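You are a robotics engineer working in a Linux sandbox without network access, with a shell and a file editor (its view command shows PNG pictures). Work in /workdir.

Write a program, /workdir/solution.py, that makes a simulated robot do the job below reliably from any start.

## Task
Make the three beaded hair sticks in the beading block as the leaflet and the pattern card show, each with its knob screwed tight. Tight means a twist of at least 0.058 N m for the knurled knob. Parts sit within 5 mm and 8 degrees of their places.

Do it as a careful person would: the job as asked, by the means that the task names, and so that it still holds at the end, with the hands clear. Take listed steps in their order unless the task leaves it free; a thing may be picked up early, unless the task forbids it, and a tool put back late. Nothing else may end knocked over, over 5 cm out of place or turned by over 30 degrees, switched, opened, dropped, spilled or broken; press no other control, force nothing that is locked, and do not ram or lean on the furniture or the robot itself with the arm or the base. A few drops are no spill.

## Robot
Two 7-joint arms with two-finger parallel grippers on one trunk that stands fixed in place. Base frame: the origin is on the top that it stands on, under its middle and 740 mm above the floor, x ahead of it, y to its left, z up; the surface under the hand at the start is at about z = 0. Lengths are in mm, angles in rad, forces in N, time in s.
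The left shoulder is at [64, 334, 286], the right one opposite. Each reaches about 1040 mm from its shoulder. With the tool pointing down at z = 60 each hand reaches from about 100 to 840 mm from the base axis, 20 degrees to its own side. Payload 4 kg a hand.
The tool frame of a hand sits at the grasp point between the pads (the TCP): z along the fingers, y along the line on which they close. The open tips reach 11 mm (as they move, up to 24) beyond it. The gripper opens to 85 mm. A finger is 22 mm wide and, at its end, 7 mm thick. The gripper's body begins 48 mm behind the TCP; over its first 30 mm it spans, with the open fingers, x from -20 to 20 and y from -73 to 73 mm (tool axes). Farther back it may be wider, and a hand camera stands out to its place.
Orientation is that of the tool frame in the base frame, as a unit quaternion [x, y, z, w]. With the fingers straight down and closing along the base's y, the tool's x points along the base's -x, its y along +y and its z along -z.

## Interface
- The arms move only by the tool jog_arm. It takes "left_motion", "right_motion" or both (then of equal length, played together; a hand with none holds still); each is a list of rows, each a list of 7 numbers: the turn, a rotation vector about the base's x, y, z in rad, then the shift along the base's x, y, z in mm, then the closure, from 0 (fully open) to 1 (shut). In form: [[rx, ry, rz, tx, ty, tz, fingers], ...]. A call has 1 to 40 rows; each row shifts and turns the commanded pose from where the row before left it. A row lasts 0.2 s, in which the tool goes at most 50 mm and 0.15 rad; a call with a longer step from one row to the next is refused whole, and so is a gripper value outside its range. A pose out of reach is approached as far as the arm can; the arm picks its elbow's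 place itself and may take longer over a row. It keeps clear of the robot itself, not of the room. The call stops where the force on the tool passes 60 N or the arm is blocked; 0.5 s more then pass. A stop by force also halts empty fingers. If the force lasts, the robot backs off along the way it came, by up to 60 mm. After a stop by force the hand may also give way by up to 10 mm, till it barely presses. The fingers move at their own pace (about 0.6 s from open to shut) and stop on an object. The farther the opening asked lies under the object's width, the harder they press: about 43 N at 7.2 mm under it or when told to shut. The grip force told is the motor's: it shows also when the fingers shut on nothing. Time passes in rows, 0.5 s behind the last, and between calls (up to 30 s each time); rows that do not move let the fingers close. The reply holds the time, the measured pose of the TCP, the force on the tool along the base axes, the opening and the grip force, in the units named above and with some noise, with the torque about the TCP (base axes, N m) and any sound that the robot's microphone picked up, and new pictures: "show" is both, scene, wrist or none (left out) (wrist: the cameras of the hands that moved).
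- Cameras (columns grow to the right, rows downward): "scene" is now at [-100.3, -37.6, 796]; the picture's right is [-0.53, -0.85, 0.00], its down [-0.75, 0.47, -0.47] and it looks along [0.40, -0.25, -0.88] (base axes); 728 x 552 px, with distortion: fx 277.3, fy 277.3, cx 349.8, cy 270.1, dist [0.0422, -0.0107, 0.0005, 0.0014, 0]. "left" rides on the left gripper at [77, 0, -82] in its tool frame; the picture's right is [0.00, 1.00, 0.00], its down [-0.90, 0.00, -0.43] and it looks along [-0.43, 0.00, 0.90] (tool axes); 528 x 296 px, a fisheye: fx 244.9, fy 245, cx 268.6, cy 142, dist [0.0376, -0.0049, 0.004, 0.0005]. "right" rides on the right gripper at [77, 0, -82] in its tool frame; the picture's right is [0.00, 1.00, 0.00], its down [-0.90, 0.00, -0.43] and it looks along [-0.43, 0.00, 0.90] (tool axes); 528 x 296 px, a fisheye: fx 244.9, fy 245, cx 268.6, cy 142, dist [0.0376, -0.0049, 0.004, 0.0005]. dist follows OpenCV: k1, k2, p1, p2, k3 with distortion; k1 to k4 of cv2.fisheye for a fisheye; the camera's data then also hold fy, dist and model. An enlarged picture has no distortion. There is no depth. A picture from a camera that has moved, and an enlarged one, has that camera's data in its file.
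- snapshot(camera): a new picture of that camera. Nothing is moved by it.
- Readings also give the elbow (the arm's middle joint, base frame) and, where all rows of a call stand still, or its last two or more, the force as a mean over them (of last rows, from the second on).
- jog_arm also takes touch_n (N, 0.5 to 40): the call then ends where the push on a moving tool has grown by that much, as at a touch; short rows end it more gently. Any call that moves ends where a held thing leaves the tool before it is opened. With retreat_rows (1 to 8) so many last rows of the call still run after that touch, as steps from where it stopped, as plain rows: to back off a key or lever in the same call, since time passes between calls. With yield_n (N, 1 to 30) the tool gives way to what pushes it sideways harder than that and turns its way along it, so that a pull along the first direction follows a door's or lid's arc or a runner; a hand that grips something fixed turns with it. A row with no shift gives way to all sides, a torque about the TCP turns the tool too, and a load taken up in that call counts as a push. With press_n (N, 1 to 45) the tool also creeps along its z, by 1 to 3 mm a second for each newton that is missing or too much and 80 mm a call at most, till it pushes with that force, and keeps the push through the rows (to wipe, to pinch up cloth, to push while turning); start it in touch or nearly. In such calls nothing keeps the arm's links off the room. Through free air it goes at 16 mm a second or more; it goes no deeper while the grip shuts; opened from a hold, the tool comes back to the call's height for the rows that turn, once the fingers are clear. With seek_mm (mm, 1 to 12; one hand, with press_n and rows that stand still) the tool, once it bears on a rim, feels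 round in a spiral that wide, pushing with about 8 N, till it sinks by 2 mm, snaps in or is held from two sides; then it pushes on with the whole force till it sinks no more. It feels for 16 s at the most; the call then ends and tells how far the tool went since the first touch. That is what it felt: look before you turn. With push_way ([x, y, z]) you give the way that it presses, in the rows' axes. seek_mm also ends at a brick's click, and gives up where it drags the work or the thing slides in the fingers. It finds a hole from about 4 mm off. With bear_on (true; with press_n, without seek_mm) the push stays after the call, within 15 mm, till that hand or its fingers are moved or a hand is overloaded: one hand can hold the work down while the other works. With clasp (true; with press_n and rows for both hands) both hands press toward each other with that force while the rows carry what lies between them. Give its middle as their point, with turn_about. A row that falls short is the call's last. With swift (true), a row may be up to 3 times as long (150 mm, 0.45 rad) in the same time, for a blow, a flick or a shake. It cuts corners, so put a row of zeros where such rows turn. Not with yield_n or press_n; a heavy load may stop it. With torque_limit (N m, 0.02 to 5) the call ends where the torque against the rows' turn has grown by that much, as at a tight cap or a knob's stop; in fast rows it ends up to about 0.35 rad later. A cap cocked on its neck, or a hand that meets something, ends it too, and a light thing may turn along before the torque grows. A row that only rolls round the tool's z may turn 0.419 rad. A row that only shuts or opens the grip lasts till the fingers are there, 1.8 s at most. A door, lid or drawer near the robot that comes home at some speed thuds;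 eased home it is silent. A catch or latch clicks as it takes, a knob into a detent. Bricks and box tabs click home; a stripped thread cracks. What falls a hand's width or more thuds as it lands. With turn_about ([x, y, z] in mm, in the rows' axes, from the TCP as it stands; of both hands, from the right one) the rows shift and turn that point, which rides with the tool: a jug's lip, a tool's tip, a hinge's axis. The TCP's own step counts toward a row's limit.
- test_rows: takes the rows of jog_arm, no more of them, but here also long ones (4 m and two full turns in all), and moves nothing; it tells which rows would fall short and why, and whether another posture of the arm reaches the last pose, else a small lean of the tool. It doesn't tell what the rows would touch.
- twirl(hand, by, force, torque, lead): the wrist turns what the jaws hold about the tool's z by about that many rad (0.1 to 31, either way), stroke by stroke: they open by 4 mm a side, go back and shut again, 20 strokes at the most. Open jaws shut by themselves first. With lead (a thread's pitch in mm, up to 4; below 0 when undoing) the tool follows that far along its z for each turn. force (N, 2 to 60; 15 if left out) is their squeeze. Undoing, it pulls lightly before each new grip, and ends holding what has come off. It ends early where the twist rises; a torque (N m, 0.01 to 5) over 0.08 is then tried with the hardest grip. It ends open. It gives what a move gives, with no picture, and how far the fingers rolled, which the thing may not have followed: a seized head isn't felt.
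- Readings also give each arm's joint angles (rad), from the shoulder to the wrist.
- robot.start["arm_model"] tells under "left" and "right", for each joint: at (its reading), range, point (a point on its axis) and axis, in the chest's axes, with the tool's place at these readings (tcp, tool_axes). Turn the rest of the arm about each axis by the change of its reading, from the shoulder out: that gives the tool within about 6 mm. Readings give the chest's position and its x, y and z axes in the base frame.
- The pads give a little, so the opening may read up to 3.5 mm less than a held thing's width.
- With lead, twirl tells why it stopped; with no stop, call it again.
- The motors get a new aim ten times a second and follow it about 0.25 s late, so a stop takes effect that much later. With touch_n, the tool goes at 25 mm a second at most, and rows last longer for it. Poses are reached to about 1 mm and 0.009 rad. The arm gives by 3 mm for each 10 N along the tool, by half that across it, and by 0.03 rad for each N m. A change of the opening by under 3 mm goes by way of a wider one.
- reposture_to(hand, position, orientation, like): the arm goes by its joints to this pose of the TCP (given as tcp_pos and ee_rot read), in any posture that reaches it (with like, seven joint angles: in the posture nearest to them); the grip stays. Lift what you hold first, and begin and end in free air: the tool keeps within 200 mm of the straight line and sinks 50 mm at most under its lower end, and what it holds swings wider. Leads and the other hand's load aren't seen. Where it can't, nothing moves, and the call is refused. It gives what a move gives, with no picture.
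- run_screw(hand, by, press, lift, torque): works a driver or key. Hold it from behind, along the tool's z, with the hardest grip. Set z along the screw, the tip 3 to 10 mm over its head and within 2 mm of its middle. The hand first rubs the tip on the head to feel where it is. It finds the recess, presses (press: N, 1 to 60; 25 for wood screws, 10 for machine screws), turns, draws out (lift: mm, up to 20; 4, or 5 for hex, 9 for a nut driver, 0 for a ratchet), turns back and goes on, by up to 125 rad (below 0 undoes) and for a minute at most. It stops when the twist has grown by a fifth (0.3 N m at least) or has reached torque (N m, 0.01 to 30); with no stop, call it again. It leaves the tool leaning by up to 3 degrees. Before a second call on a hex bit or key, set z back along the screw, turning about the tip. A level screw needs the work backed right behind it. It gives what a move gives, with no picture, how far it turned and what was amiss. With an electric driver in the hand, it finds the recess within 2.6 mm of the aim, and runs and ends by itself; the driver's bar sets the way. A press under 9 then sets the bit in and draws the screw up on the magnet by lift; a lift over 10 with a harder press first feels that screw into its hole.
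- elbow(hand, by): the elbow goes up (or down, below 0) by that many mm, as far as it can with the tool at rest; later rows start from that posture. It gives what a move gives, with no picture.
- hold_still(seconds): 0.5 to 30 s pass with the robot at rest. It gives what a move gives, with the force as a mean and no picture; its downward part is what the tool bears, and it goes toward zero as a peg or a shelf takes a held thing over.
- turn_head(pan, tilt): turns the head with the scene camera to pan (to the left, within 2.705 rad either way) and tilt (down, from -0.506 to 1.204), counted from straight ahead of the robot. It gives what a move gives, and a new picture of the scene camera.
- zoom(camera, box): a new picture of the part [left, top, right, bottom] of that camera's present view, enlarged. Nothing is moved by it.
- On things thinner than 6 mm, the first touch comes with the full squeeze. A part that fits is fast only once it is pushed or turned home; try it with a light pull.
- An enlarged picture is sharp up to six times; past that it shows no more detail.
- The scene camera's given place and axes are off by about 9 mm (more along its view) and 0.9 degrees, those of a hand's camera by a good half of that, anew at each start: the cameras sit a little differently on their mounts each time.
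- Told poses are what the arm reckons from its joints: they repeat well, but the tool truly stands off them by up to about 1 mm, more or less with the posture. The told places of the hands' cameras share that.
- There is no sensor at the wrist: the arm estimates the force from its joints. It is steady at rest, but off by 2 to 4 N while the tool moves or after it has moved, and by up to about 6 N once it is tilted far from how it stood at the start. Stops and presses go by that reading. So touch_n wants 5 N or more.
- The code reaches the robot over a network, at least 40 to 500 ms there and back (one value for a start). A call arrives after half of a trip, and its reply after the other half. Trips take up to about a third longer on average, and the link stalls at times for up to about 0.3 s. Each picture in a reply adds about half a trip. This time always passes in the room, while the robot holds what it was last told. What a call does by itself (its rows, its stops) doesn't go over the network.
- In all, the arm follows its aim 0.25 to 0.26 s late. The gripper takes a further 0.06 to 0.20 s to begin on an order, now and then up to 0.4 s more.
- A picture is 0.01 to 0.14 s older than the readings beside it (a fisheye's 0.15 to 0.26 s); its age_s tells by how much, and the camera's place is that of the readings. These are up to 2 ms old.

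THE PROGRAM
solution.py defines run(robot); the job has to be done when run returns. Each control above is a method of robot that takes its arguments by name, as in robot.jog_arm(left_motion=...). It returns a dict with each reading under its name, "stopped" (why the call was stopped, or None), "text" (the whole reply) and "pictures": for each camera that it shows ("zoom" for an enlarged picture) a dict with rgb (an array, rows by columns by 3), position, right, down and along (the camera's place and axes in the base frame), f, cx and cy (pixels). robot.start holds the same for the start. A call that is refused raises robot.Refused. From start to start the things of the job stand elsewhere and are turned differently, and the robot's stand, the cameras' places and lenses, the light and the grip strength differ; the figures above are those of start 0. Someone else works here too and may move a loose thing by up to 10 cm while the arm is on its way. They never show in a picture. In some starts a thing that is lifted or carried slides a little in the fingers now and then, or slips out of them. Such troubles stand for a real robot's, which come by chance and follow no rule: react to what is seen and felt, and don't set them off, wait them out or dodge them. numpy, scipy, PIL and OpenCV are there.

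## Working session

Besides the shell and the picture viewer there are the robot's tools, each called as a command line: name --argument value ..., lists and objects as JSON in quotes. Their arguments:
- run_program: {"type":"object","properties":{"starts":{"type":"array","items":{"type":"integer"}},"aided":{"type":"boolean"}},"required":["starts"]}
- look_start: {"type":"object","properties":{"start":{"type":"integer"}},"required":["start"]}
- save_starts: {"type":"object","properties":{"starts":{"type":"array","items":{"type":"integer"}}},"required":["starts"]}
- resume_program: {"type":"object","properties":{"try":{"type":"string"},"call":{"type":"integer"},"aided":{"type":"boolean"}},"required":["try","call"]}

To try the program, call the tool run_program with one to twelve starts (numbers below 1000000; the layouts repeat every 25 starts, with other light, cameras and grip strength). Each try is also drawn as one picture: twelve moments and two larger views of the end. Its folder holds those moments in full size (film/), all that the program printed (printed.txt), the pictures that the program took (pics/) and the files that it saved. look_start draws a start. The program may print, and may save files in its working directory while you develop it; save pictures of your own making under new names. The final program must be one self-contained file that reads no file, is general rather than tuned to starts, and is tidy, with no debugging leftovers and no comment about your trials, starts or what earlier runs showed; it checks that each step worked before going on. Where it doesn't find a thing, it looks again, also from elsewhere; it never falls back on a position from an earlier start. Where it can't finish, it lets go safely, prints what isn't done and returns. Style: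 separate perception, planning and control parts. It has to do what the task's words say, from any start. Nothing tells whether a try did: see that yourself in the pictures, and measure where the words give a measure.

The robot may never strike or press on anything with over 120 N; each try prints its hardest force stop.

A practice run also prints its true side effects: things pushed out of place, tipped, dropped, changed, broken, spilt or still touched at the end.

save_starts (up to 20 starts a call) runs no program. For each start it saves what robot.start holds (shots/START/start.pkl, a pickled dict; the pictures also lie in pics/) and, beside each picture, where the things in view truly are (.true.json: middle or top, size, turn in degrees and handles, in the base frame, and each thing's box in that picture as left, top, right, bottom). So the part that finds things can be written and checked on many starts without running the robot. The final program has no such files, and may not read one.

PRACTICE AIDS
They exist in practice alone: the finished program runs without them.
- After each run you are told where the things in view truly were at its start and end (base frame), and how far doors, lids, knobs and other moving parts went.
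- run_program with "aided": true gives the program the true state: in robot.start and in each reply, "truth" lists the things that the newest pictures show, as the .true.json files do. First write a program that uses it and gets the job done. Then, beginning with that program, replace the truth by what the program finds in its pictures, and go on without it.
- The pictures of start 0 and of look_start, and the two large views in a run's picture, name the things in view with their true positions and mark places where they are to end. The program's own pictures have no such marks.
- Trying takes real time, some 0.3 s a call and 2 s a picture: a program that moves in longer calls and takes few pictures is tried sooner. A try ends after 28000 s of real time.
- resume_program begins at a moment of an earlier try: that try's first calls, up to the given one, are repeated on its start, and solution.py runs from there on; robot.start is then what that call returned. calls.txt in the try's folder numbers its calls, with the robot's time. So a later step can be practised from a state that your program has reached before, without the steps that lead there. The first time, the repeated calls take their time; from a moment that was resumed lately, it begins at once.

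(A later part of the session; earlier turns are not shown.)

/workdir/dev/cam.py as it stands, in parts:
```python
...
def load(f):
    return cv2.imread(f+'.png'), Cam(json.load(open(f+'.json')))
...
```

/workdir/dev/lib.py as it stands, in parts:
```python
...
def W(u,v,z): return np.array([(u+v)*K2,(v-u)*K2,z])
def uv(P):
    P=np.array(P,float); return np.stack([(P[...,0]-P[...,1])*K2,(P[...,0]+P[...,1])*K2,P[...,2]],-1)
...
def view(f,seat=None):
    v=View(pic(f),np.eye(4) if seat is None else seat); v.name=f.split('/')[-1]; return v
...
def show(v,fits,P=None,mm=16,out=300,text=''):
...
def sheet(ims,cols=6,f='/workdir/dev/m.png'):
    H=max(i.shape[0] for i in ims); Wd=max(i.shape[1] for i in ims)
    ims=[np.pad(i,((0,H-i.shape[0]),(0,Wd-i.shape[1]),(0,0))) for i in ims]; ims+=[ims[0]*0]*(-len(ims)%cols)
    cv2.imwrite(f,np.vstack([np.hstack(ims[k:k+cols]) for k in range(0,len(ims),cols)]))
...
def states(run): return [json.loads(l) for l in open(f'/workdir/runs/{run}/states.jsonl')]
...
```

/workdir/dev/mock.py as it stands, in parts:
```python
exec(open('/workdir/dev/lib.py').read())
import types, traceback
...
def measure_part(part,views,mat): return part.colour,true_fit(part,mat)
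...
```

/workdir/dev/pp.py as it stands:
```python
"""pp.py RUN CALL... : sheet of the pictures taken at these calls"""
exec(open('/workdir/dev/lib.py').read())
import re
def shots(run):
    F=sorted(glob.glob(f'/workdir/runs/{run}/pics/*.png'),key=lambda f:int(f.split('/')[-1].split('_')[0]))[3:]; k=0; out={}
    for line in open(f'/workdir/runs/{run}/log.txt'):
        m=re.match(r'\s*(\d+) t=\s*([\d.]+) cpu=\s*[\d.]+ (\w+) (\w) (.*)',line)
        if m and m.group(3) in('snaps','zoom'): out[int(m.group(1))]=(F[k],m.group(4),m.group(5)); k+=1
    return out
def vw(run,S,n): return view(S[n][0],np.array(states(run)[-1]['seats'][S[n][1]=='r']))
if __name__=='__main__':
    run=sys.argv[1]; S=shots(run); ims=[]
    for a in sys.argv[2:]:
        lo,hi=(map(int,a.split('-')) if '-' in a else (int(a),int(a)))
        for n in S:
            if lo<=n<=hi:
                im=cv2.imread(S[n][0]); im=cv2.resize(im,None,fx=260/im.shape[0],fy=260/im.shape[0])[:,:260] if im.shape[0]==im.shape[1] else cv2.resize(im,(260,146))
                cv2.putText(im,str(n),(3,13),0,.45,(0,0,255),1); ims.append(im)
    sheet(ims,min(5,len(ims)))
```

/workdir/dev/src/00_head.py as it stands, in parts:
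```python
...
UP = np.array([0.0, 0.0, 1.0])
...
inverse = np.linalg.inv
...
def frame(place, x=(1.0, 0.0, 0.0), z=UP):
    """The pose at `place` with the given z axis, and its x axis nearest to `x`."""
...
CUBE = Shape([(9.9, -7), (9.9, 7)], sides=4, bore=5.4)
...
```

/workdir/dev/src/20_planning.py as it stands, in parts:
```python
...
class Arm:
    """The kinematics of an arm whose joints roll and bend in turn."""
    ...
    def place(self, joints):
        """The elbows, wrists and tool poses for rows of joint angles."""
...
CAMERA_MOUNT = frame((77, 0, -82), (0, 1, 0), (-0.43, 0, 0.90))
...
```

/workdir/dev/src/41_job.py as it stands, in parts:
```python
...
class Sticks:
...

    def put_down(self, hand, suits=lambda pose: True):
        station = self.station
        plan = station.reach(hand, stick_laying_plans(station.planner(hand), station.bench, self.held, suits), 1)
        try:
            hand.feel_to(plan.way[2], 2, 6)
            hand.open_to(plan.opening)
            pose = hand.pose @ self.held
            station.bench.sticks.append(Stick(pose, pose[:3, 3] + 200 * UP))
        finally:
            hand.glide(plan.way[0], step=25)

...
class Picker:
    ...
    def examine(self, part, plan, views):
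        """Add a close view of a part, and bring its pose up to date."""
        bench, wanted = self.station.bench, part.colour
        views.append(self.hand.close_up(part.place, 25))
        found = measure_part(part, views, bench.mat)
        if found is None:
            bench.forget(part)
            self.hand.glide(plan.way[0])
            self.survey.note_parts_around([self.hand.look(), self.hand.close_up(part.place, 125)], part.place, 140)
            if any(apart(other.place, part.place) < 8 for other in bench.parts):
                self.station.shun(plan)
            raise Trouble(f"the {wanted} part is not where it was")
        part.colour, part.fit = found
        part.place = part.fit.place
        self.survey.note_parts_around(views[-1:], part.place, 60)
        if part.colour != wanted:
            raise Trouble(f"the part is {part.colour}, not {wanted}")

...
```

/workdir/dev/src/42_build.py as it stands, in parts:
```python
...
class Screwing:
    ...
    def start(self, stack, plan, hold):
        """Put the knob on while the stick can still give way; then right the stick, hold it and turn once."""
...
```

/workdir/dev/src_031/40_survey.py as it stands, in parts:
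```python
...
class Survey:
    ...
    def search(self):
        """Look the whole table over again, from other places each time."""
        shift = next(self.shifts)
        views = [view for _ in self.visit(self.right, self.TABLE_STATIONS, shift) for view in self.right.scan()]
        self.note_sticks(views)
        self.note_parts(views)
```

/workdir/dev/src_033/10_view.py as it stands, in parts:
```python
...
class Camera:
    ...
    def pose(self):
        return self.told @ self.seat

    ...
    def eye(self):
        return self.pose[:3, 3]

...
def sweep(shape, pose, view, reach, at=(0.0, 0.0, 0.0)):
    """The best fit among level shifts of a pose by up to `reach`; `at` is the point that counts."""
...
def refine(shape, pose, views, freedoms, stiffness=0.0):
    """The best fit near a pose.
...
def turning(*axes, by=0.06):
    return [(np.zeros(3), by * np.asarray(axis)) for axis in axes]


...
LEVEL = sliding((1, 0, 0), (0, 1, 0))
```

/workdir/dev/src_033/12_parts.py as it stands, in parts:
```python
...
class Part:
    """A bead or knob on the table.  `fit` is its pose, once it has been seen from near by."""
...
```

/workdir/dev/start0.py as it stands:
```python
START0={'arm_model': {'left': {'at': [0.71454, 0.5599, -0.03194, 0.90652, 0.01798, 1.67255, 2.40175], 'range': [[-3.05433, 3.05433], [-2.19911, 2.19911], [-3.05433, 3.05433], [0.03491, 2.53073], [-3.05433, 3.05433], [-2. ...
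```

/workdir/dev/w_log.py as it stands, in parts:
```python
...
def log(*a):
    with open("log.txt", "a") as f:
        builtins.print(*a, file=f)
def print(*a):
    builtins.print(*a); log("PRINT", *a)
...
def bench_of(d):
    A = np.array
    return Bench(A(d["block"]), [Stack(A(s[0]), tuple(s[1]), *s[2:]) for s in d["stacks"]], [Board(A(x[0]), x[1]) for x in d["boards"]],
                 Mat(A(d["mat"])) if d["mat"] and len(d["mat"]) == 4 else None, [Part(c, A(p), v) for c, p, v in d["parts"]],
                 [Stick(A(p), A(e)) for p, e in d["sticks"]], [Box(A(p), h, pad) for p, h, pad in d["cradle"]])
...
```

View /workdir/dev/m.png

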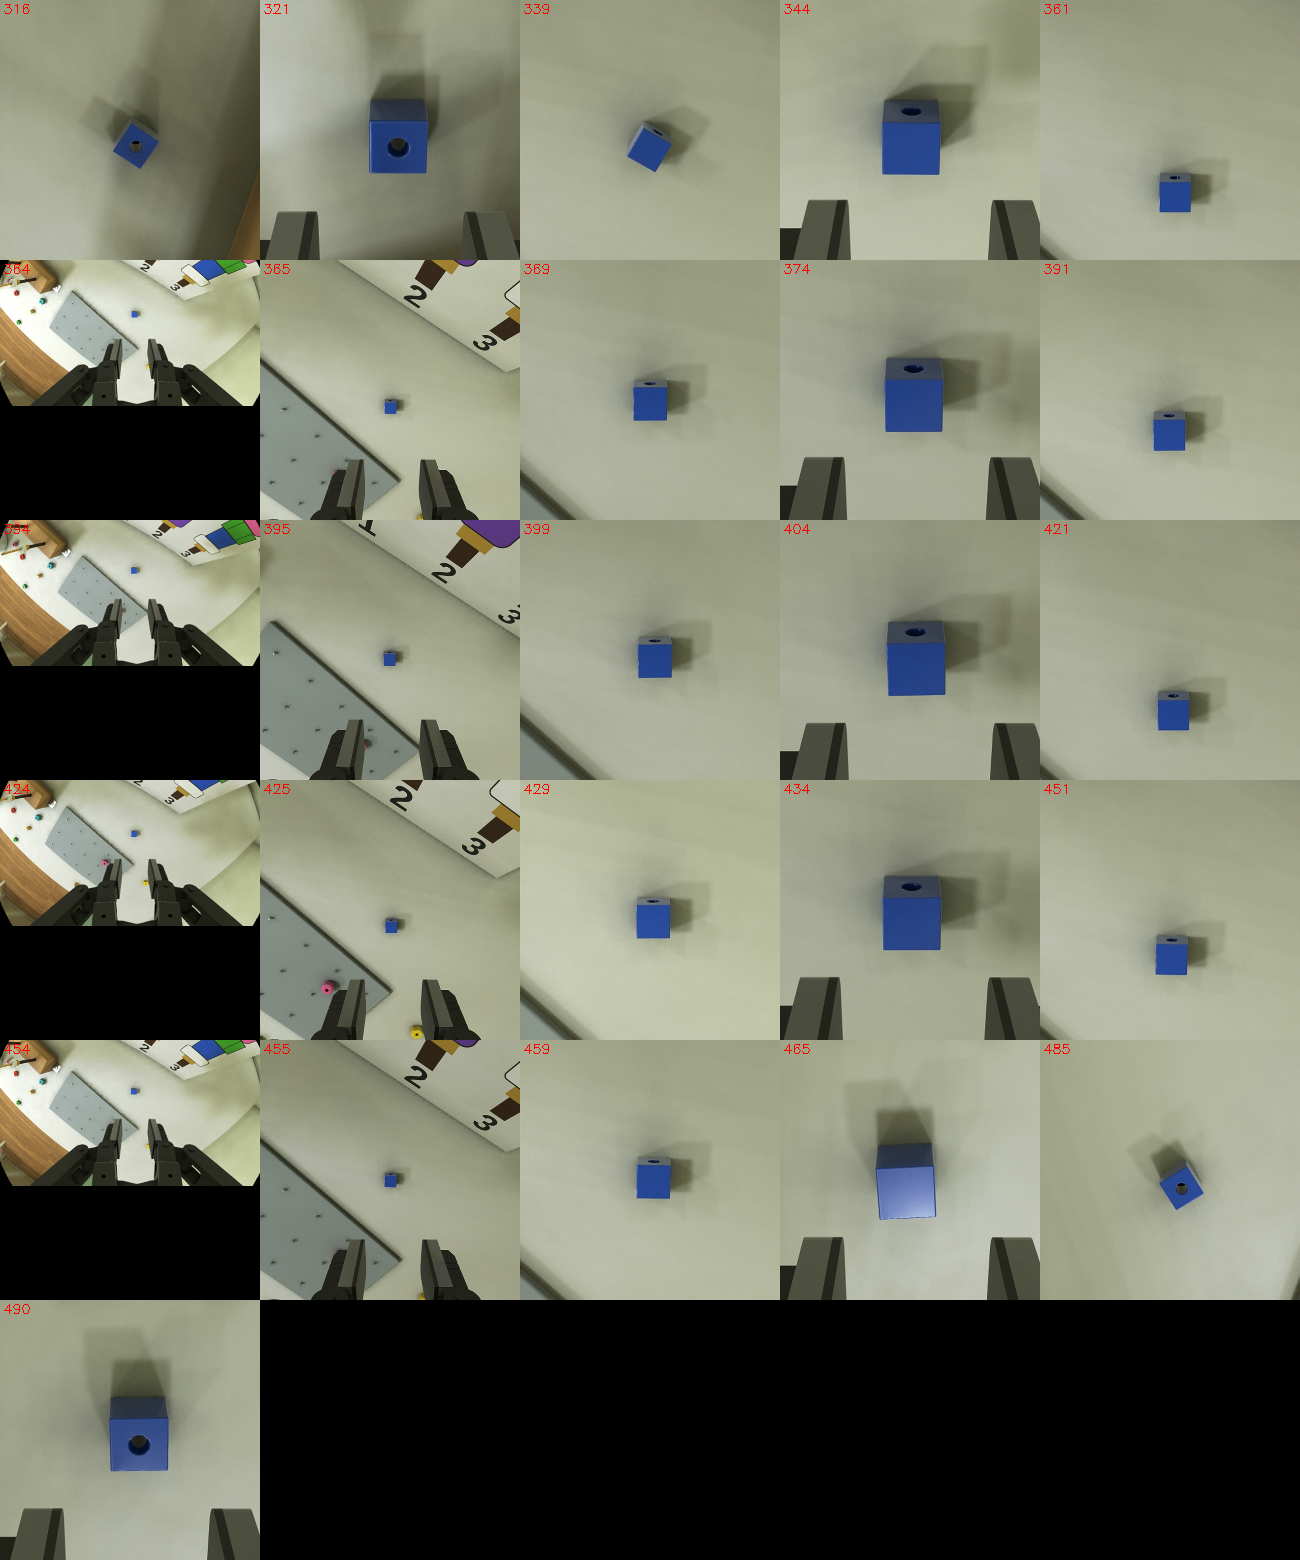

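```bash
cd /workdir; cat > dev/t_lay.py <<'EOF'
exec(open('/workdir/dev/lib.py').read())
import re
arms={s:Arm(START0,n) for s,n in(('r','right'),('l','left'))}
for f in sorted(glob.glob('/workdir/runs/0[23]*/log.txt')):
    L=open(f).read().split('\n'); q=None
    for i,l in enumerate(L):
        m=re.search(r'repos (\w) .* q=(\[.*?\])',l)
        if m and 'put_down' in l: q=(m.group(1),np.array(eval(m.group(2))))
        if 'open_to<put_down' in l and q:
            P=arms[q[0]].place(q[1])[2][0]; lean=math.degrees(math.atan2(P[2,0],-P[2,2]))
            zs=[(re.search(r'\] \[\s*\S+\s+\S+\s+(\S+?)\s*\] o=',x).group(1)+('S' if 'STOP' in x else '')) for x in L[i-3:i+1] if 'jog_a' in x and 'put_down' in x]
            nxt=next((x for x in L[i:i+40] if 'measure_part' in x),'')
            print(f.split('/')[3],l.split()[0],q[0],f'lean {lean:.0f}',zs,re.sub(r'\s+',' ',nxt)[15:60],'|',re.sub(r'\s+',' ',nxt)[-62:]); q=None
EOF
python dev/t_lay.py
```

```text
023_start0 219 r lean -12 ['42.9', '27.7', '27.7']  ('purple', array([510.3, 80.2, 7.1]), ('purp | , 1.0]'), 'TRUE barrel bead [509.8 79.9 7. ] tilt 0 yaw 56.0')
023_start9 168 r lean -0 ['43.', '27.7', '27.8']  ('teal', array([ 679.8, -228.1, 7.9]), ('tea |  1.0]'), 'TRUE cube bead [ 680.2 -229.1 7. ] tilt 0 yaw 75.0')
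023_start9 232 r lean 58 ['40.9', '26.2', '26.3']  ('purple', array([ 690.3, -228. , 8.2]), ('p | ]'), 'TRUE barrel bead [ 690.1 -229.1 7. ] tilt 0 yaw -151.0')
026_start0 258 r lean -35 ['42.5', '28.1', '28.']  ('white', array([510.5, 80.1, 4.7]), ('white | 0, 1.0]'), 'TRUE disc bead [511.2 79.9 5. ] tilt 0 yaw -77.0')
026_start1 243 r lean -25 ['44.1', '29.6', '29.5']  ('white', array([ 739.3, -230.1, 4.7]), ('wh | 1.0]'), 'TRUE disc bead [ 740.3 -229.8 5. ] tilt 0 yaw 136.0')
026_start17 257 r lean 11 ['42.2', '26.5', '26.6']  ('white', array([709.9, 50.7, 5. ]), ('white | 0, 1.0]'), 'TRUE disc bead [709.9 50.9 5. ] tilt 0 yaw 168.0')
026_start17 463 r lean -13 ['42.8', '27.6', '27.6']  ('red', array([749.5, 60.2, 4.7]), ('red', ' | 0, 1.0]'), 'TRUE disc bead [749.5 60.8 5. ] tilt 0 yaw 159.0')
030_start0 256 r lean -25 ['44.', '28.6', '28.6']  ('white', array([510.6, 79.8, 4.2]), ('white | , 1.0]'), 'TRUE disc bead [511.2 79.9 5. ] tilt 0 yaw -107.0')
030_start0 304 r lean 37 ['41.5', '26.7', '26.7']  ('yellow', array([810.5, 59.8, 15.6]), ('yel | 0]'), 'TRUE hexagon bead [808.2 64.3 6. ] tilt 180 yaw 101.0')
030_start0 448 r lean -11 ['41.8', '27.3', '27.1']  ('green', array([510.7, 80.2, 5.8]), ('green |  1.0]'), 'TRUE hexagon bead [511.2 79.9 6. ] tilt 0 yaw 60.0')
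030_start0 520 r lean 48 ['40.5', '25.2', '25.3']  ('red', array([510.3, 79.7, 5. ]), ('red', ' | 0, 1.0]'), 'TRUE disc bead [511.2 78.5 5. ] tilt 0 yaw -15.0')
030_start0 704 r lean -12 ['42.9', '27.7', '27.6']  ('brass', array([ 601.2, -229.8, 7.5]), ('br | ]'), 'TRUE knurled knob [ 601. -230.5 8. ] tilt 0 yaw -173.0')
030_start0 864 r lean 58 ['39.1', '24.7', '24.5']  ('brass', array([690.8, 59.9, 7. ]), ('brass | 0.0]'), 'TRUE hair stick [504.2 -38.9 89. ] tilt 1 yaw -34.0')
030_start0 886 r lean 69 ['35.2', '26.7S', '27.']  ('brass', array([721.1, 69.9, 25.7]), ('bras | 0.0]'), 'TRUE hair stick [504.2 -38.9 89. ] tilt 1 yaw -34.0')
030_start0 910 r lean 69 ['35.', '26.7S', '27.2']  ('brass', array([720.7, 60.1, 26.1]), ('bras | 0.0]'), 'TRUE hair stick [504.2 -38.9 89. ] tilt 1 yaw -34.0')
030_start0 935 r lean 60 ['37.1', '22.', '21.9']  ('brass', array([770.7, 60. , 17.5]), ('bras | 1.0]'), 'TRUE hair stick [504.2 -38.9 89. ] tilt 1 yaw -34.0')
030_start12 377 r lean -35 ['41.4', '27.2', '27.3']  ('teal', array([620.1, 49.5, 7.3]), ('teal', | 0, 1.0]'), 'TRUE cube bead [620.1 50.2 7. ] tilt 0 yaw -46.0')
030_start2 318 r lean -25 ['43.', '28.', '28.']  ('blue', array([568.8, 59.8, 7. ]), ('blue', | .0, 1.0]'), 'TRUE cube bead [569.9 59.4 7. ] tilt 0 yaw 45.0')
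030_start2 391 r lean 25 ['43.4', '28.8', '28.7']  ('teal', array([568.7, 59.7, 7.4]), ('teal', | , 1.0]'), 'TRUE cube bead [569.2 60.1 7. ] tilt 0 yaw -135.0')
030_start2 437 r lean -25 ['43.6', '28.4', '28.4']  ('green', array([569.1, 59.6, 6.4]), ('green | 1.0]'), 'TRUE hexagon bead [570.6 60.1 6. ] tilt 0 yaw 120.0')
030_start9 700 r lean -12 ['42.9', '28.2', '28.5']  ('brass', array([569.6, 61.1, 8.2]), ('brass |  1.0]'), 'TRUE hair stick [507. -38.9 89. ] tilt 2 yaw -30.0')
031_start38 517 r lean 36 ['42.8', '28.8', '28.7']  ('pink', array([699.8, 50.4, 7.4]), ('pink', | 0, 1.0]'), 'TRUE barrel bead [700.7 50.2 7. ] tilt 0 yaw 4.0')
031_start38 671 r lean -12 ['43.5', '28.', '28.4']  ('brass', array([739.9, 60.5, 8. ]), ('brass | 1.0]'), 'TRUE hair stick [502.8 -38.9 89. ] tilt 2 yaw -30.0')
031_start40 176 r lean -25 ['43.4', '28.2', '28.5']  ('teal', array([569.6, 61. , 7.1]), ('teal', | , 1.0]'), 'TRUE cube bead [569.9 60.8 7. ] tilt 0 yaw -105.0')
031_start40 272 r lean 48 ['40.9', '25.3', '25.4']  ('white', array([569.7, 61.2, 4.6]), ('white | .0, 1.0]'), 'TRUE disc bead [569.2 61.5 5. ] tilt 0 yaw 64.0')
031_start41 310 r lean 48 ['39.9', '25.8', '25.7']  ('blue', array([690.9, 60.9, 7.4]), ('blue', | .0, 1.0]'), 'TRUE cube bead [690.1 60.8 7. ] tilt 0 yaw 44.0')
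031_start41 385 r lean -0 ['46.7', '32.4', '32.3']  ('teal', array([681. , 70.8, 7.4]), ('teal', | .0, 1.0]'), 'TRUE cube bead [680.2 70.7 7. ] tilt 0 yaw 45.0')
031_start41 433 r lean -12 ['41.8', '27.4', '27.3']  ('green', array([690.6, 60.9, 6.1]), ('green |  1.0]'), 'TRUE hexagon bead [690.1 60.8 6. ] tilt 0 yaw 90.0')
031_start41 569 r lean -25 ['43.', '28.5', '28.4']  ('brass', array([630.4, 61.3, 7.9]), ('brass | 1.0]'), 'TRUE knurled knob [629.3 60.8 8. ] tilt 0 yaw 109.0')
033_start11 205 r lean -12 ['43.1', '28.2', '28.5']  ('purple', array([700.1, 59.9, 7.6]), ('purp |  1.0]'), 'TRUE barrel bead [700. 60.8 7. ] tilt 0 yaw -154.0')
033_start11 254 r lean -12 ['44.', '28.3', '28.5']  ('white', array([700.2, 59.6, 4.9]), ('white | 0.0, 1.0]'), 'TRUE disc bead [700. 60.8 5. ] tilt 0 yaw 84.0')
033_start11 368 r lean -12 ['43.6', '28.3', '28.6']  ('yellow', array([690.7, 59.8, 6.6]), ('yell |  1.0]'), 'TRUE hexagon bead [690.1 60.8 6. ] tilt 0 yaw 90.0')
033_start11 460 r lean -12 ['43.5', '28.', '27.9']  ('blue', array([690.4, 60.1, 6.9]), ('blue', | 0, 1.0]'), 'TRUE cube bead [690.8 61.5 7. ] tilt 0 yaw 136.0')
033_start11 634 r lean -25 ['43.8', '28.1', '28.2']  ('yellow', array([690.8, 60.6, 6.1]), ('yell | 1.0]'), 'TRUE hexagon bead [690.8 61.5 6. ] tilt 0 yaw 151.0')
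033_start11 946 r lean 69 ['35.3', '31.5S', '27.7S', '27.5']  ('brass', array([730.1, 59.5, 17.1]), ('bras | , 0.0]'), 'TRUE disc bead [732.6 52.3 9. ] tilt 90 yaw 116.0')
033_start11 972 r lean 69 ['36.8', '34.1S', '33.S', '32.8']  ('brass', array([490.5, 80.2, 22.1]), ('bras | , 0.0]'), 'TRUE disc bead [510.5 75. 9. ] tilt 90 yaw -150.0')
033_start11 997 r lean 69 ['35.2', '26.9S', '25.6', '25.5']  ('brass', array([810.4, 60.3, 14.9]), ('bras |  0.0]'), 'TRUE hair stick [804.7 83.4 6. ] tilt 89 yaw 152.0')
033_start11 1021 r lean 69 ['34.6', '26.6S', '25.7S', '26.7']  ('brass', array([810.8, 59.5, 16.7]), ('bras | , 0.0]'), 'TRUE hair stick [804.7 82. 6. ] tilt 89 yaw 153.0')
033_start7 385 r lean -12 ['43.1', '28.', '28.2']  ('white', array([570.6, 49.6, 4.8]), ('white | 0, 1.0]'), 'TRUE disc bead [569.9 49.5 5. ] tilt 0 yaw 163.0')
033_start8 276 r lean -25 ['44.4', '29.2', '29.3']  ('white', array([ 730.1, -230. , 4.7]), ('wh | 1.0]'), 'TRUE disc bead [ 730.4 -229.8 5. ] tilt 0 yaw -74.0')
033_start8 381 r lean -12 ['43.1', '27.5', '27.4']  ('white', array([ 600.1, -229.9, 4.7]), ('wh | .0]'), 'TRUE disc bead [ 600.3 -229.8 5. ] tilt 180 yaw 14.0')
033_start8 530 r lean 12 ['47.2', '33.1', '33.1']  ('teal', array([440.9, 70.4, 7.8]), ('teal', | , 0.0]'), 'TRUE cube bead [439.8 69.3 7. ] tilt 90 yaw 121.0')
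033_start8 554 r lean 69 ['35.', '19.4', '19.8']  ('teal', array([ 690. , -230.1, 9.6]), ('tea | .0]'), 'TRUE cube bead [ 685.9 -233.3 7. ] tilt 180 yaw 27.0')
033_start8 768 r lean 48 ['41.6', '25.8', '25.8']  ('brass', array([801. , 60.1, 7.4]), ('brass | .0]'), 'TRUE knurled knob [719.8 50.9 8. ] tilt 0 yaw -161.0')
034_start10 77 r lean -11 ['47.7', '27.9', '28.1']  | 
035_start28 204 r lean -11 ['43.4', '28.6', '28.5']  ('purple', array([ 790.6, -230.2, 7.5]), ('p | 0]'), 'TRUE barrel bead [ 789.8 -229.8 7. ] tilt 0 yaw 144.0')
035_start28 466 r lean 36 ['44.7', '29.4', '29.4']  ('red', array([ 780.5, -230.4, 5.5]), ('red' | .0]'), 'TRUE disc bead [ 779.9 -229.8 5. ] tilt 0 yaw -130.0')
035_start28 775 r lean 57 ['38.3', '23.', '23.1']  ('brass', array([ 770.3, -229.7, 13.1]), ('b |  1.0]'), 'TRUE hair stick [503.5 -41. 89. ] tilt 1 yaw -41.0')
035_start29 230 r lean -35 ['42.8', '28.3', '28.3']  ('white', array([709.9, 60. , 5.1]), ('white | 0, 1.0]'), 'TRUE disc bead [711.3 56.6 5. ] tilt 0 yaw -96.0')
035_start29 333 r lean 34 ['42.1', '27.1', '27.3']  ('blue', array([780.3, 79.6, 10.5]), ('blue' | , 0.0]'), 'TRUE cube bead [779.9 78.5 7. ] tilt 90 yaw 150.0')
035_start29 355 r lean 69 ['35.7', '27.2S', '26.1S', '26.3']  ('blue', array([741. , 69.6, 16.1]), None, ' | ]), None, 'TRUE cube bead [758.7 53. 7. ] tilt 90 yaw -180.0')
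035_start29 385 r lean 69 ['35.2', '26.9S', '26.1S', '27.']  ('blue', array([710.7, 59.5, 16.3]), None, ' | ), None, 'TRUE cube bead [719.8 49.5 7. ] tilt 90 yaw -179.0')
035_start29 415 r lean 69 ['35.9', '27.1S', '26.9S', '27.3']  ('blue', array([761.2, 69.5, 16.7]), None, ' | ]), None, 'TRUE cube bead [778.5 53. 7. ] tilt 90 yaw -180.0')
035_start29 445 r lean 69 ['34.9', '26.8S', '27.S', '27.6']  ('blue', array([740.7, 69.7, 17.2]), None, ' | ]), None, 'TRUE cube bead [751.7 58.7 7. ] tilt 90 yaw 179.0')
035_start29 478 r lean 68 ['34.7', '26.9S', '26.S', '25.7']  ('blue', array([790.2, 59.1, 15.5]), ('blue' | , 1.0]'), 'TRUE cube bead [788.4 54.4 7. ] tilt 0 yaw -133.0')
035_start29 665 r lean -25 ['45.1', '29.2', '29.3']  ('red', array([710.4, 60. , 5. ]), ('red', ' | .0, 1.0]'), 'TRUE disc bead [712.8 59.4 5. ] tilt 0 yaw 89.0')
035_start29 713 r lean -35 ['43.7', '28.1', '28.2']  ('pink', array([700.1, 59.4, 7. ]), ('pink', |  1.0]'), 'TRUE barrel bead [702.2 57.3 7. ] tilt 0 yaw 154.0')
035_start29 862 r lean -13 ['42.7', '27.7', '27.9']  ('brass', array([710. , 59.8, 7.9]), ('brass | 1.0]'), 'TRUE hair stick [504.2 -40.3 89. ] tilt 0 yaw -33.0')
035_start29 1012 r lean -44 ['41.3', '25.5', '25.7']  ('brass', array([789.9, 59.8, 15. ]), ('bras | 1.0]'), 'TRUE hair stick [504.2 -40.3 89. ] tilt 0 yaw -33.0')
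035_start30 229 r lean -25 ['44.', '28.5', '28.4']  ('white', array([760. , 60.9, 4.8]), ('white | 0, 1.0]'), 'TRUE disc bead [759.4 60.8 5. ] tilt 0 yaw 122.0')
035_start30 458 r lean -12 ['43.9', '28.4', '28.3']  ('yellow', array([749.9, 60.4, 6.3]), ('yell | , 1.0]'), 'TRUE hexagon bead [750.2 60.1 6. ] tilt 0 yaw 0.0')
035_start30 530 r lean -35 ['43.7', '28.1', '28.2']  ('pink', array([750.1, 60.8, 7.1]), ('pink', | 1.0]'), 'TRUE barrel bead [748.8 60.1 7. ] tilt 0 yaw -164.0')
035_start30 821 r lean 69 ['35.9', '27.2S', '26.6S', '27.4']  ('brass', array([750.6, 60.8, 16.7]), ('bras | 1.0]'), 'TRUE knurled knob [754.5 57.3 8. ] tilt 0 yaw 104.0')
035_start31 258 r lean -35 ['42.4', '27.1', '27.']  ('white', array([469.9, 70. , 4.6]), ('white | 0, 1.0]'), 'TRUE disc bead [470.2 70. 5. ] tilt 0 yaw -169.0')
035_start31 366 r lean -25 ['45.5', '30.5', '30.2']  ('blue', array([570.3, 60.1, 7.7]), ('blue', | 0, 1.0]'), 'TRUE cube bead [570.6 60.1 7. ] tilt 0 yaw 105.0')
035_start31 493 r lean -35 ['42.', '27.4', '27.5']  ('yellow', array([470.1, 69.7, 6.3]), ('yell |  1.0]'), 'TRUE hexagon bead [470.2 70. 6. ] tilt 0 yaw -58.0')
035_start31 539 r lean -12 ['42.9', '28.4', '28.4']  ('red', array([469.8, 69.9, 5.1]), ('red', ' | .0, 1.0]'), 'TRUE disc bead [470.2 70. 5. ] tilt 0 yaw 153.0')
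035_start31 883 r lean 34 ['42.4', '27.3', '27.1']  ('brass', array([790. , 60.3, 10.2]), ('bras | 1.0]'), 'TRUE hair stick [503.5 -38.2 89. ] tilt 2 yaw -35.0')
```

```bash
cd /workdir; cat > dev/t_mis.py <<'EOF'
import glob,re,math
n=bad=0
for f in sorted(glob.glob('/workdir/runs/0[23]*/log.txt')):
    call=0
    for l in open(f):
        m=re.match(r'\s*(\d+) t=',l)
        if m: call=int(m.group(1))
        m=re.search(r"measure_part \('(\w+)'.*?\('(\w+)', 'q=([\d.]+) at=\[(.*?)\] axis=\[(.*?)\]'\), 'TRUE (\w+) \w+ \[(.*?)\] tilt (\S+) yaw (\S+)'",l)
        if m:
            at=[float(x) for x in m.group(4).split()]; tr=[float(x) for x in m.group(7).split()]; ax=[float(x) for x in m.group(5).split(',')]
            if math.dist(at,tr)>8: continue
            n+=1; t=math.degrees(math.acos(min(1,abs(ax[2])))); T=float(m.group(8)); T=min(T,180-T)
            if abs(t-T)>12 or math.dist(at,tr)>3.2 or float(m.group(3))<0.45: bad+=1; print(f.split('/')[3],call,m.group(2),m.group(6),'q',m.group(3),'tilt',round(t),T,'off',round(math.dist(at,tr),1))
print(n,bad)
EOF
python dev/t_mis.py
```

```text
026_start1 328 blue cube q 0.75 tilt 90 0.0 off 0.5
030_start9 165 teal cube q 0.48 tilt 90 0.0 off 0.4
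032_start4 244 purple barrel q 0.29 tilt 90 0.0 off 0.8
035_start29 220 white disc q 0.68 tilt 0 0.0 off 3.3
035_start29 321 blue cube q 0.52 tilt 90 0.0 off 1.8
035_start29 703 pink barrel q 0.58 tilt 0 0.0 off 3.4
781 6
```

```bash
cd /workdir; cat > dev/t_cube.py <<'EOF'
exec(open('/workdir/dev/pp.py').read().split("if __name__")[0])
run='035_start29'; S=shots(run); b=bench_of(states(run)[0])
ims=[]
for calls,P in (((316,321),(451.8,38.5,7)),((459,465),(754.1,56.6,7)),((339,344),(780,79,7))):
    V=[vw(run,S,n) for n in calls]
    for v,n in zip(V,calls): pass
    p=Part('blue',W(*P))
    for k in (1,2):
        t=time.time(); c,f=measure_part(p,V[:k],b.mat); p.fit,p.place=f,f.place
        print(calls[k-1],round(f.quality,2),round(f.evidence,1),uv(f.place),f.pose[:3,2],round(time.time()-t,1))
    for name,R in (('same',np.eye(3)),('x',Rotation.from_rotvec([math.pi/2,0,0]).as_matrix()),('y',Rotation.from_rotvec([0,math.pi/2,0]).as_matrix())):
        Q=f.pose.copy(); Q[:3,:3]=Q[:3,:3]@R
        g=refine(CUBE,Q,V,LEVEL+turning(UP)); print('   ',name,round(g.quality,2),round(g.evidence,1),uv(g.place),g.pose[:3,2],[ (round(refine(CUBE,sweep(CUBE,g.pose,v,4).pose,[v],LEVEL+turning(UP)).evidence,1),uv(sweep(CUBE,g.pose,v,4).place)) for v in V])
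    ims+=[show(v,[f]) for v in V]
sheet(ims,6)
EOF
python dev/t_cube.py
```

```text
316 0.77 53.2 [452.87  37.55   7.  ] [0. 0. 1.] 0.1
321 0.78 102.4 [453.05  37.59   7.  ] [0. 0. 1.] 0.1
    same 0.78 102.4 [453.05  37.58   7.  ] [0. 0. 1.] [(np.float64(53.2), array([453.05,  37.58,   7.  ])), (np.float64(54.2), array([453.05,  37.58,   7.  ]))]
    x 0.75 87.7 [453.03  37.56   7.  ] [ 0.43 -0.9   0.  ] [(np.float64(45.8), array([453.03,  37.56,   7.  ])), (np.float64(46.5), array([453.03,  37.56,   7.  ]))]
    y 0.73 88.2 [453.06  37.57   7.  ] [0.9  0.44 0.  ] [(np.float64(47.4), array([453.06,  37.57,   7.  ])), (np.float64(44.9), array([453.06,  37.57,   7.  ]))]
459 0.79 52.0 [752.78  57.61   7.  ] [-1.    0.07  0.  ] 0.1
465 0.82 104.5 [752.51  57.68   7.  ] [-0.01  1.    0.  ] 0.1
    same 0.82 104.5 [752.51  57.68   7.  ] [-0.01  1.    0.  ] [(np.float64(48.5), array([752.51,  57.68,   7.  ])), (np.float64(60.5), array([752.51,  57.68,   7.  ]))]
    x 0.77 91.8 [752.51  57.68   7.  ] [-1.   -0.01  0.  ] [(np.float64(43.9), array([752.51,  57.68,   7.  ])), (np.float64(52.2), array([752.51,  57.68,   7.  ]))]
    y 0.7 86.9 [752.51  57.68   7.  ] [-0.  0.  1.] [(np.float64(40.4), array([752.51,  57.68,   7.  ])), (np.float64(51.7), array([752.51,  57.68,   7.  ]))]
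339 0.81 54.1 [781.04  78.09   7.  ] [0.5  0.87 0.  ] 0.1
344 0.83 106.5 [780.94  78.04   7.  ] [0.5  0.87 0.  ] 0.1
    same 0.83 106.5 [780.94  78.04   7.  ] [0.5  0.87 0.  ] [(np.float64(54.1), array([780.94,  78.04,   7.  ])), (np.float64(54.9), array([780.94,  78.04,   7.  ]))]
    x 0.81 98.2 [780.95  78.06   7.  ] [-0.87  0.5   0.  ] [(np.float64(51.5), array([780.95,  78.06,   7.  ])), (np.float64(48.8), array([780.95,  78.06,   7.  ]))]
    y 0.71 88.7 [780.96  78.03   7.  ] [0. 0. 1.] [(np.float64(45.3), array([780.96,  78.03,   7.  ])), (np.float64(45.4), array([780.96,  78.03,   7.  ]))]
```

```bash
cd /workdir; cat > dev/t_mount.py <<'EOF'
exec(open('/workdir/dev/pp.py').read().split("if __name__")[0])
for s in range(20):
    d=pickle.load(open(f'/workdir/shots/{s}/start.pkl','rb')); out=[]
    for side in('left','right'):
        T=np.eye(4); T[:3,:3]=Rotation.from_quat(d[side+'_ee_rot']).as_matrix(); T[:3,3]=d[side+'_tcp_pos']
        p=d['pictures'][side]; M=inverse(T)@frame(p['position'],p['right'],p['along']); out+=[M[:3,3],M[:3,2]]
    print(s,*out)
import re
for run in ['035_start29','035_start28','035_start30','035_start31']:
    S=shots(run); last=None; k=0
    for l in open(f'/workdir/runs/{run}/log.txt'):
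        m=re.match(r'\s*(\d+) t=.*? (hold_|zoom) (\w) .*',l)
        if not m: continue
        if m.group(2)=='hold_':
            last=np.array([float(x) for x in re.search(r'\] \[(.*?)\] o=',l).group(1).split()])
        elif last is not None and 'examine' in l:
            v=view(S[int(m.group(1))][0]); t=(v.told@inverse(CAMERA_MOUNT))
            if k<6: print(run,m.group(1),m.group(3),(W(*last)-t[:3,3])@t[:3,:3],last-uv(t[:3,3]))
            k+=1; last=None
EOF
python dev/t_mount.py
```

```text
0 [ 76.97   0.24 -81.81] [-0.43 -0.    0.9 ] [ 76.5   -0.85 -82.1 ] [-0.43 -0.    0.9 ]
1 [ 77.5   0.  -81.6] [-0.43 -0.    0.9 ] [ 76.34   0.05 -82.15] [-0.43 -0.    0.9 ]
2 [ 76.76  -0.02 -81.55] [-0.43  0.    0.9 ] [ 77.46  -0.1  -82.15] [-0.43  0.    0.9 ]
3 [ 76.8   0.  -81.6] [-0.43  0.    0.9 ] [ 76.83   0.72 -82.05] [-0.43  0.    0.9 ]
4 [ 77.    0.1 -81.6] [-0.43  0.    0.9 ] [ 77.    -0.55 -82.3 ] [-0.43  0.    0.9 ]
5 [ 76.9   -0.15 -81.8 ] [-0.43 -0.    0.9 ] [ 76.7    0.49 -82.3 ] [-0.43  0.    0.9 ]
6 [ 76.8   -0.05 -81.9 ] [-0.43  0.    0.9 ] [ 76.7   0.4 -81.9] [-0.43  0.    0.9 ]
7 [ 76.94   0.3  -81.55] [-0.43 -0.    0.9 ] [ 77.2  -0.5 -82.1] [-0.43 -0.    0.9 ]
8 [ 77.1    0.05 -81.5 ] [-0.43 -0.    0.9 ] [ 76.44   0.15 -82.05] [-0.43 -0.    0.9 ]
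9 [ 76.9   0.  -82. ] [-0.43  0.    0.9 ] [ 76.6    0.56 -82.  ] [-0.43 -0.    0.9 ]
10 [ 76.7  -0.1 -81.8] [-0.43 -0.    0.9 ] [ 77.14   0.15 -82.25] [-0.43 -0.    0.9 ]
11 [ 76.9  -0.1 -81.8] [-0.43 -0.    0.9 ] [ 76.5  -0.1 -82.2] [-0.43 -0.    0.9 ]
12 [ 76.8  -0.1 -81.8] [-0.43 -0.    0.9 ] [ 76.7   -0.31 -82.1 ] [-0.43 -0.    0.9 ]
13 [ 77.    0.1 -81.7] [-0.43  0.    0.9 ] [ 76.46  -0.3  -82.15] [-0.43  0.    0.9 ]
14 [ 77.1  -0.2 -81.8] [-0.43  0.    0.9 ] [ 77.   -0.7 -82. ] [-0.43  0.    0.9 ]
15 [ 77.1   -0.04 -81.5 ] [-0.43 -0.    0.9 ] [ 77.1  -0.5 -82.2] [-0.43  0.    0.9 ]
16 [ 76.66   0.06 -81.65] [-0.43 -0.    0.9 ] [ 77.3    0.19 -82.1 ] [-0.43  0.    0.9 ]
17 [ 76.8   0.  -82. ] [-0.43  0.    0.9 ] [ 77.    0.6 -82.1] [-0.43 -0.    0.9 ]
18 [ 76.94  -0.46 -81.75] [-0.43  0.    0.9 ] [ 76.36   0.1  -82.25] [-0.43 -0.    0.9 ]
19 [ 76.8   -0.15 -81.8 ] [-0.43  0.    0.9 ] [ 77.1   0.5 -81.9] [-0.43 -0.    0.9 ]
035_start29 161 r [-2.21  0.33 -0.68] [-0.9   2.05  0.68]
035_start29 166 r [-2.    0.42 -0.92] [0.21 2.03 0.92]
035_start29 188 r [-2.24 -0.02 -0.49] [-1.57  1.59  0.49]
035_start29 193 r [-2.15 -0.13 -0.79] [-1.44  1.61  0.79]
035_start29 215 r [-1.88  0.06 -0.55] [-0.91  0.83  1.53]
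035_start29 220 r [-1.8  -0.02 -0.38] [-0.88  0.91  1.34]
035_start28 161 r [ 0.65  0.23 -0.16] [ 0.3  -0.63  0.16]
035_start28 166 r [ 0.24  0.42 -0.02] [ 0.05 -0.48  0.03]
035_start28 188 r [ 0.69  0.06 -0.01] [ 0.62 -0.23 -0.23]
035_start28 194 r [ 0.69  0.47 -0.26] [ 0.72 -0.47  0.11]
035_start28 210 r [ 0.67  0.08 -0.23] [ 0.42 -0.53  0.23]
035_start28 215 r [ 0.61  0.01 -0.13] [ 0.42 -0.44  0.13]
035_start30 161 r [0.35 0.28 0.16] [ 0.05 -0.45 -0.16]
035_start30 166 r [0.58 0.14 0.25] [ 0.02 -0.59 -0.25]
035_start30 188 r [ 0.84 -0.16  0.28] [ 0.38 -0.77 -0.28]
035_start30 193 r [ 0.81 -0.12  0.35] [ 0.33 -0.75 -0.35]
035_start30 214 r [0.42 0.93 0.39] [ 0.01 -0.97 -0.52]
035_start30 219 r [ 0.55  0.61 -0.01] [ 0.33 -0.72 -0.22]
035_start31 161 r [-0.45 -0.09  0.22] [-0.41  0.21 -0.22]
035_start31 166 r [-0.58 -0.23  0.08] [-0.48  0.39 -0.08]
035_start31 188 r [-0.34 -0.47  0.09] [-0.57  0.09 -0.09]
035_start31 193 r [-0.45 -0.72  0.17] [-0.83  0.2  -0.17]
035_start31 214 r [ 0.51 -0.76  0.15] [-0.87  0.3  -0.15]
035_start31 220 r [ 0.09 -0.68 -0.19] [-0.68 -0.08  0.19]
```

save_starts --starts '[28,29,30,31,38,39,40,41,104,129,154,179,204,229,254,279]'

```text
shots/28: start.pkl, pics/000_scene.true.json, pics/000_right.true.json, pics/000_left.true.json
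shots/29: start.pkl, pics/000_scene.true.json, pics/000_right.true.json, pics/000_left.true.json
shots/30: start.pkl, pics/000_scene.true.json, pics/000_right.true.json, pics/000_left.true.json
shots/31: start.pkl, pics/000_scene.true.json, pics/000_right.true.json, pics/000_left.true.json
shots/38: start.pkl, pics/000_scene.true.json, pics/000_right.true.json, pics/000_left.true.json
shots/39: start.pkl, pics/000_scene.true.json, pics/000_right.true.json, pics/000_left.true.json
shots/40: start.pkl, pics/000_scene.true.json, pics/000_right.true.json, pics/000_left.true.json
shots/41: start.pkl, pics/000_scene.true.json, pics/000_right.true.json, pics/000_left.true.json
shots/104: start.pkl, pics/000_scene.true.json, pics/000_right.true.json, pics/000_left.true.json
shots/129: start.pkl, pics/000_scene.true.json, pics/000_right.true.json, pics/000_left.true.json
shots/154: start.pkl, pics/000_scene.true.json, pics/000_right.true.json, pics/000_left.true.json
shots/179: start.pkl, pics/000_scene.true.json, pics/000_right.true.json, pics/000_left.true.json
shots/204: start.pkl, pics/000_scene.true.json, pics/000_right.true.json, pics/000_left.true.json
shots/229: start.pkl, pics/000_scene.true.json, pics/000_right.true.json, pics/000_left.true.json
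shots/254: start.pkl, pics/000_scene.true.json, pics/000_right.true.json, pics/000_left.true.json
shots/279: start.pkl, pics/000_scene.true.json, pics/000_right.true.json, pics/000_left.true.json
```

```bash
cd /workdir; cat > dev/t_mount2.py <<'EOF'
exec(open('/workdir/dev/pp.py').read().split("if __name__")[0])
np.set_printoptions(precision=3)
for s in [0,4,28, 29, 30, 31, 38, 39, 40, 41, 104, 129, 154, 179, 204, 229, 254, 279]:
    d=pickle.load(open(f'/workdir/shots/{s}/start.pkl','rb')); out=[]
    for side in('left','right'):
        T=np.eye(4); T[:3,:3]=Rotation.from_quat(d[side+'_ee_rot']).as_matrix(); T[:3,3]=d[side+'_tcp_pos']
        p=d['pictures'][side]; M=inverse(T)@frame(p['position'],p['right'],p['along']); out+=[M[:3,3].round(1),M[:3,2]]
    print(s,*out,round(p['f']),p['rgb'].shape)
import re
for run in ['035_start29','035_start28']:
    S=shots(run); last=None; k=0
    for l in open(f'/workdir/runs/{run}/log.txt'):
        m=re.match(r'\s*(\d+) t=.*? (hold_|zoom|snaps) (\w) .*',l)
        if not m: continue
        if m.group(2)=='hold_':
            last=np.array([float(x) for x in re.search(r'\] \[(.*?)\] o=',l).group(1).split()])
        elif last is not None:
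            v=view(S[int(m.group(1))][0]); t=(v.told@inverse(CAMERA_MOUNT))
            if k<24: print(run,m.group(1),m.group(2),m.group(3),((W(*last)-t[:3,3])@t[:3,:3]).round(1),(last-uv(t[:3,3])).round(1))
            k+=1; last=None
EOF
python dev/t_mount2.py
```

```text
0 [ 77.    0.2 -81.8] [-0.429 -0.     0.903] [ 76.5  -0.8 -82.1] [-0.43  -0.002  0.903] 245 (296, 528, 3)
4 [ 77.    0.1 -81.6] [-0.431  0.001  0.902] [ 77.   -0.5 -82.3] [-0.43   0.     0.903] 245 (296, 528, 3)
28 [ 76.7   0.  -81.7] [-0.43  -0.001  0.903] [ 76.5   0.5 -82.1] [-0.43   0.     0.903] 245 (296, 528, 3)
29 [ 77.2   0.1 -81.7] [-0.43   0.001  0.903] [ 78.7  -0.4 -81.2] [-0.431  0.001  0.903] 245 (296, 528, 3)
30 [ 76.8  -0.2 -82. ] [-0.43   0.     0.903] [ 76.4   0.4 -82.1] [-0.43  -0.001  0.903] 245 (296, 528, 3)
31 [ 76.8  -0.1 -81.8] [-0.431  0.001  0.902] [ 76.4  -0.5 -82.3] [-0.43   0.001  0.903] 245 (296, 528, 3)
38 [ 77.1  -0.2 -81.8] [-0.429  0.002  0.903] [ 76.4  -0.5 -81.8] [-0.431  0.002  0.902] 245 (296, 528, 3)
39 [ 76.9   0.  -81.7] [-0.428  0.     0.904] [ 76.7  -0.6 -82.4] [-0.428 -0.     0.904] 245 (296, 528, 3)
40 [ 76.9   0.2 -81.9] [-0.431  0.     0.902] [ 77.1   0.6 -82.4] [-0.43  -0.     0.903] 245 (296, 528, 3)
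41 [ 77.1  -0.2 -81.9] [-0.428  0.001  0.904] [ 76.2  -0.3 -82.5] [-0.429  0.002  0.903] 245 (296, 528, 3)
104 [ 77.    0.1 -81.7] [-0.432  0.001  0.902] [ 77.1   0.5 -81.9] [-0.432  0.001  0.902] 245 (296, 528, 3)
129 [ 77.1  -0.3 -81.7] [-0.429  0.     0.903] [ 76.3  -0.2 -82.1] [-0.429  0.     0.903] 245 (296, 528, 3)
154 [ 76.8  -0.2 -81.7] [-0.432 -0.001  0.902] [ 77.2   0.3 -82.3] [-0.431 -0.002  0.902] 245 (296, 528, 3)
179 [ 77.    0.1 -81.6] [-0.429 -0.001  0.903] [ 76.8  -0.3 -82.4] [-0.429  0.     0.903] 245 (296, 528, 3)
204 [ 76.6   0.1 -81.8] [-0.431 -0.002  0.902] [ 77.3   0.3 -82.2] [-0.43  -0.003  0.903] 245 (296, 528, 3)
229 [ 76.7   0.3 -81.9] [-0.43  -0.001  0.903] [ 77.3  -0.3 -81.9] [-0.431  0.     0.902] 245 (296, 528, 3)
254 [ 77.    0.  -81.5] [-0.429 -0.001  0.903] [ 76.2  -0.2 -82.4] [-0.429  0.001  0.903] 245 (296, 528, 3)
279 [ 77.   -0.3 -81.9] [-0.43  -0.002  0.903] [ 76.4   0.5 -82.2] [-0.429 -0.003  0.903] 245 (296, 528, 3)
035_start29 7 snaps r [-1.8  0.3 -0.6] [-0.3  1.5  1.1]
035_start29 11 snaps r [-1.9  0.4 -0.8] [-0.4  1.5  1.4]
035_start29 14 snaps r [-1.8  0.1 -0.7] [-0.2  1.4  1.2]
035_start29 17 snaps r [-2.1  0.1 -0.7] [-0.1  2.1  0.7]
035_start29 22 snaps r [-2.2  0.1 -0.8] [-0.1  2.2  0.8]
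035_start29 27 snaps r [-1.3 -0.1 -0.7] [-0.1 -1.3  0.7]
035_start29 32 snaps r [-1.3 -0.3 -0.7] [-0.3 -1.3  0.7]
035_start29 38 snaps r [-1.4 -0.3 -0.8] [-0.3 -1.4  0.8]
035_start29 42 snaps r [-1.4 -0.3 -0.6] [-0.2 -1.4  0.6]
035_start29 45 snaps r [-1.7 -0.2 -0.6] [-1.8  0.2  0.6]
035_start29 48 snaps r [-2.1  0.3 -0.7] [-0.6  2.   0.6]
035_start29 51 snaps r [-2.1  0.3 -0.7] [-0.7  2.   0.7]
035_start29 57 snaps l [249.  160.6  90. ] [ 249.6 -159.9  -89.6]
035_start29 61 snaps l [234.8 -54.8 -50.1] [ 180.  -160.4   50.2]
035_start29 64 snaps l [193.8 159.5  -3.3] [ 180.  -160.3   70.2]
035_start29 68 snaps l [190.1 150.   36.7] [ 159.7 -149.9  109.6]
035_start29 72 snaps l [-28.3 214.9 -96.7] [ 149.8 -160.4   90.3]
035_start29 77 zoom l [315.4 154.7 -64. ] [ 322.1 -148.4   41.6]
035_start29 81 zoom l [ 315.1  154.9 -180. ] [ 341.9 -125.1  152.2]
035_start29 92 snaps l [ 72.9 133.5  86.2] [  59.6 -153.9   57.6]
035_start29 94 zoom r [-1.6  0.3 -0.6] [-0.3  1.1  1.3]
035_start29 105 zoom l [315.  146.8 -50.8] [ 321.5 -132.    50.9]
035_start29 109 zoom l [ 317.3  141.  -168.2] [341.5 -88.6 156. ]
035_start29 120 snaps l [ 89.5  93.2 168.8] [ 132.4 -155.7   58.4]
035_start28 7 snaps r [ 0.8 -0.2 -0.3] [ 0.2 -0.9 -0. ]
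035_start28 11 snaps r [ 0.6 -0.3 -0.4] [ 0.3 -0.7  0.2]
035_start28 14 snaps r [ 0.5 -0.3 -0.3] [ 0.3 -0.6  0.1]
035_start28 17 snaps r [ 0.4 -0.2  0.1] [ 0.2 -0.4 -0.1]
035_start28 22 snaps r [ 0.2  0.  -0. ] [-0.  -0.2  0. ]
035_start28 27 snaps r [-0.4  0.3  0.2] [ 0.3 -0.4 -0.2]
035_start28 32 snaps r [-0.1  0.4  0. ] [ 0.4 -0.1 -0. ]
035_start28 38 snaps r [0.1 0.5 0.3] [ 0.5  0.1 -0.3]
035_start28 42 snaps r [-0.3  0.7 -0.1] [ 0.7 -0.3  0.1]
035_start28 45 snaps r [0.3 0.4 0.1] [ 0.3 -0.4 -0.1]
035_start28 48 snaps r [ 0.3 -0.2 -0.4] [ 0.2 -0.2  0.4]
035_start28 51 snaps r [ 0.4 -0.1 -0.1] [ 0.2 -0.4  0.1]
035_start28 57 snaps l [249.6 160.3  89.6] [ 249.6 -160.3  -89.9]
035_start28 61 snaps l [234.8 -54.7 -50.3] [ 179.4 -160.9   50.3]
035_start28 64 snaps l [193.  159.9  -5.2] [ 179.3 -160.4   70.3]
035_start28 68 snaps l [190.1 150.2  36. ] [ 159.4 -150.   109.8]
035_start28 72 snaps l [-29.1 215.4 -95.9] [ 149.7 -160.8   90.4]
035_start28 77 zoom l [ 265.7  154.6 -118.9] [ 291.  -146.1   51.1]
035_start28 81 zoom l [ 267.6  153.8 -231.7] [ 330.5 -123.3  156.5]
035_start28 92 snaps l [ 89.7 121.7  87.3] [  57.1 -155.3   55.8]
035_start28 94 zoom r [ 0.5 -0.3 -0.2] [ 0.3 -0.5 -0. ]
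035_start28 105 zoom l [318.7 138.8 -53.7] [ 322.7 -130.    51.8]
035_start28 109 zoom l [ 318.1  138.5 -169.5] [342.2 -87.6 156. ]
035_start28 120 snaps l [ 86.9  93.1 172.2] [ 134.2 -156.4   58.2]
```

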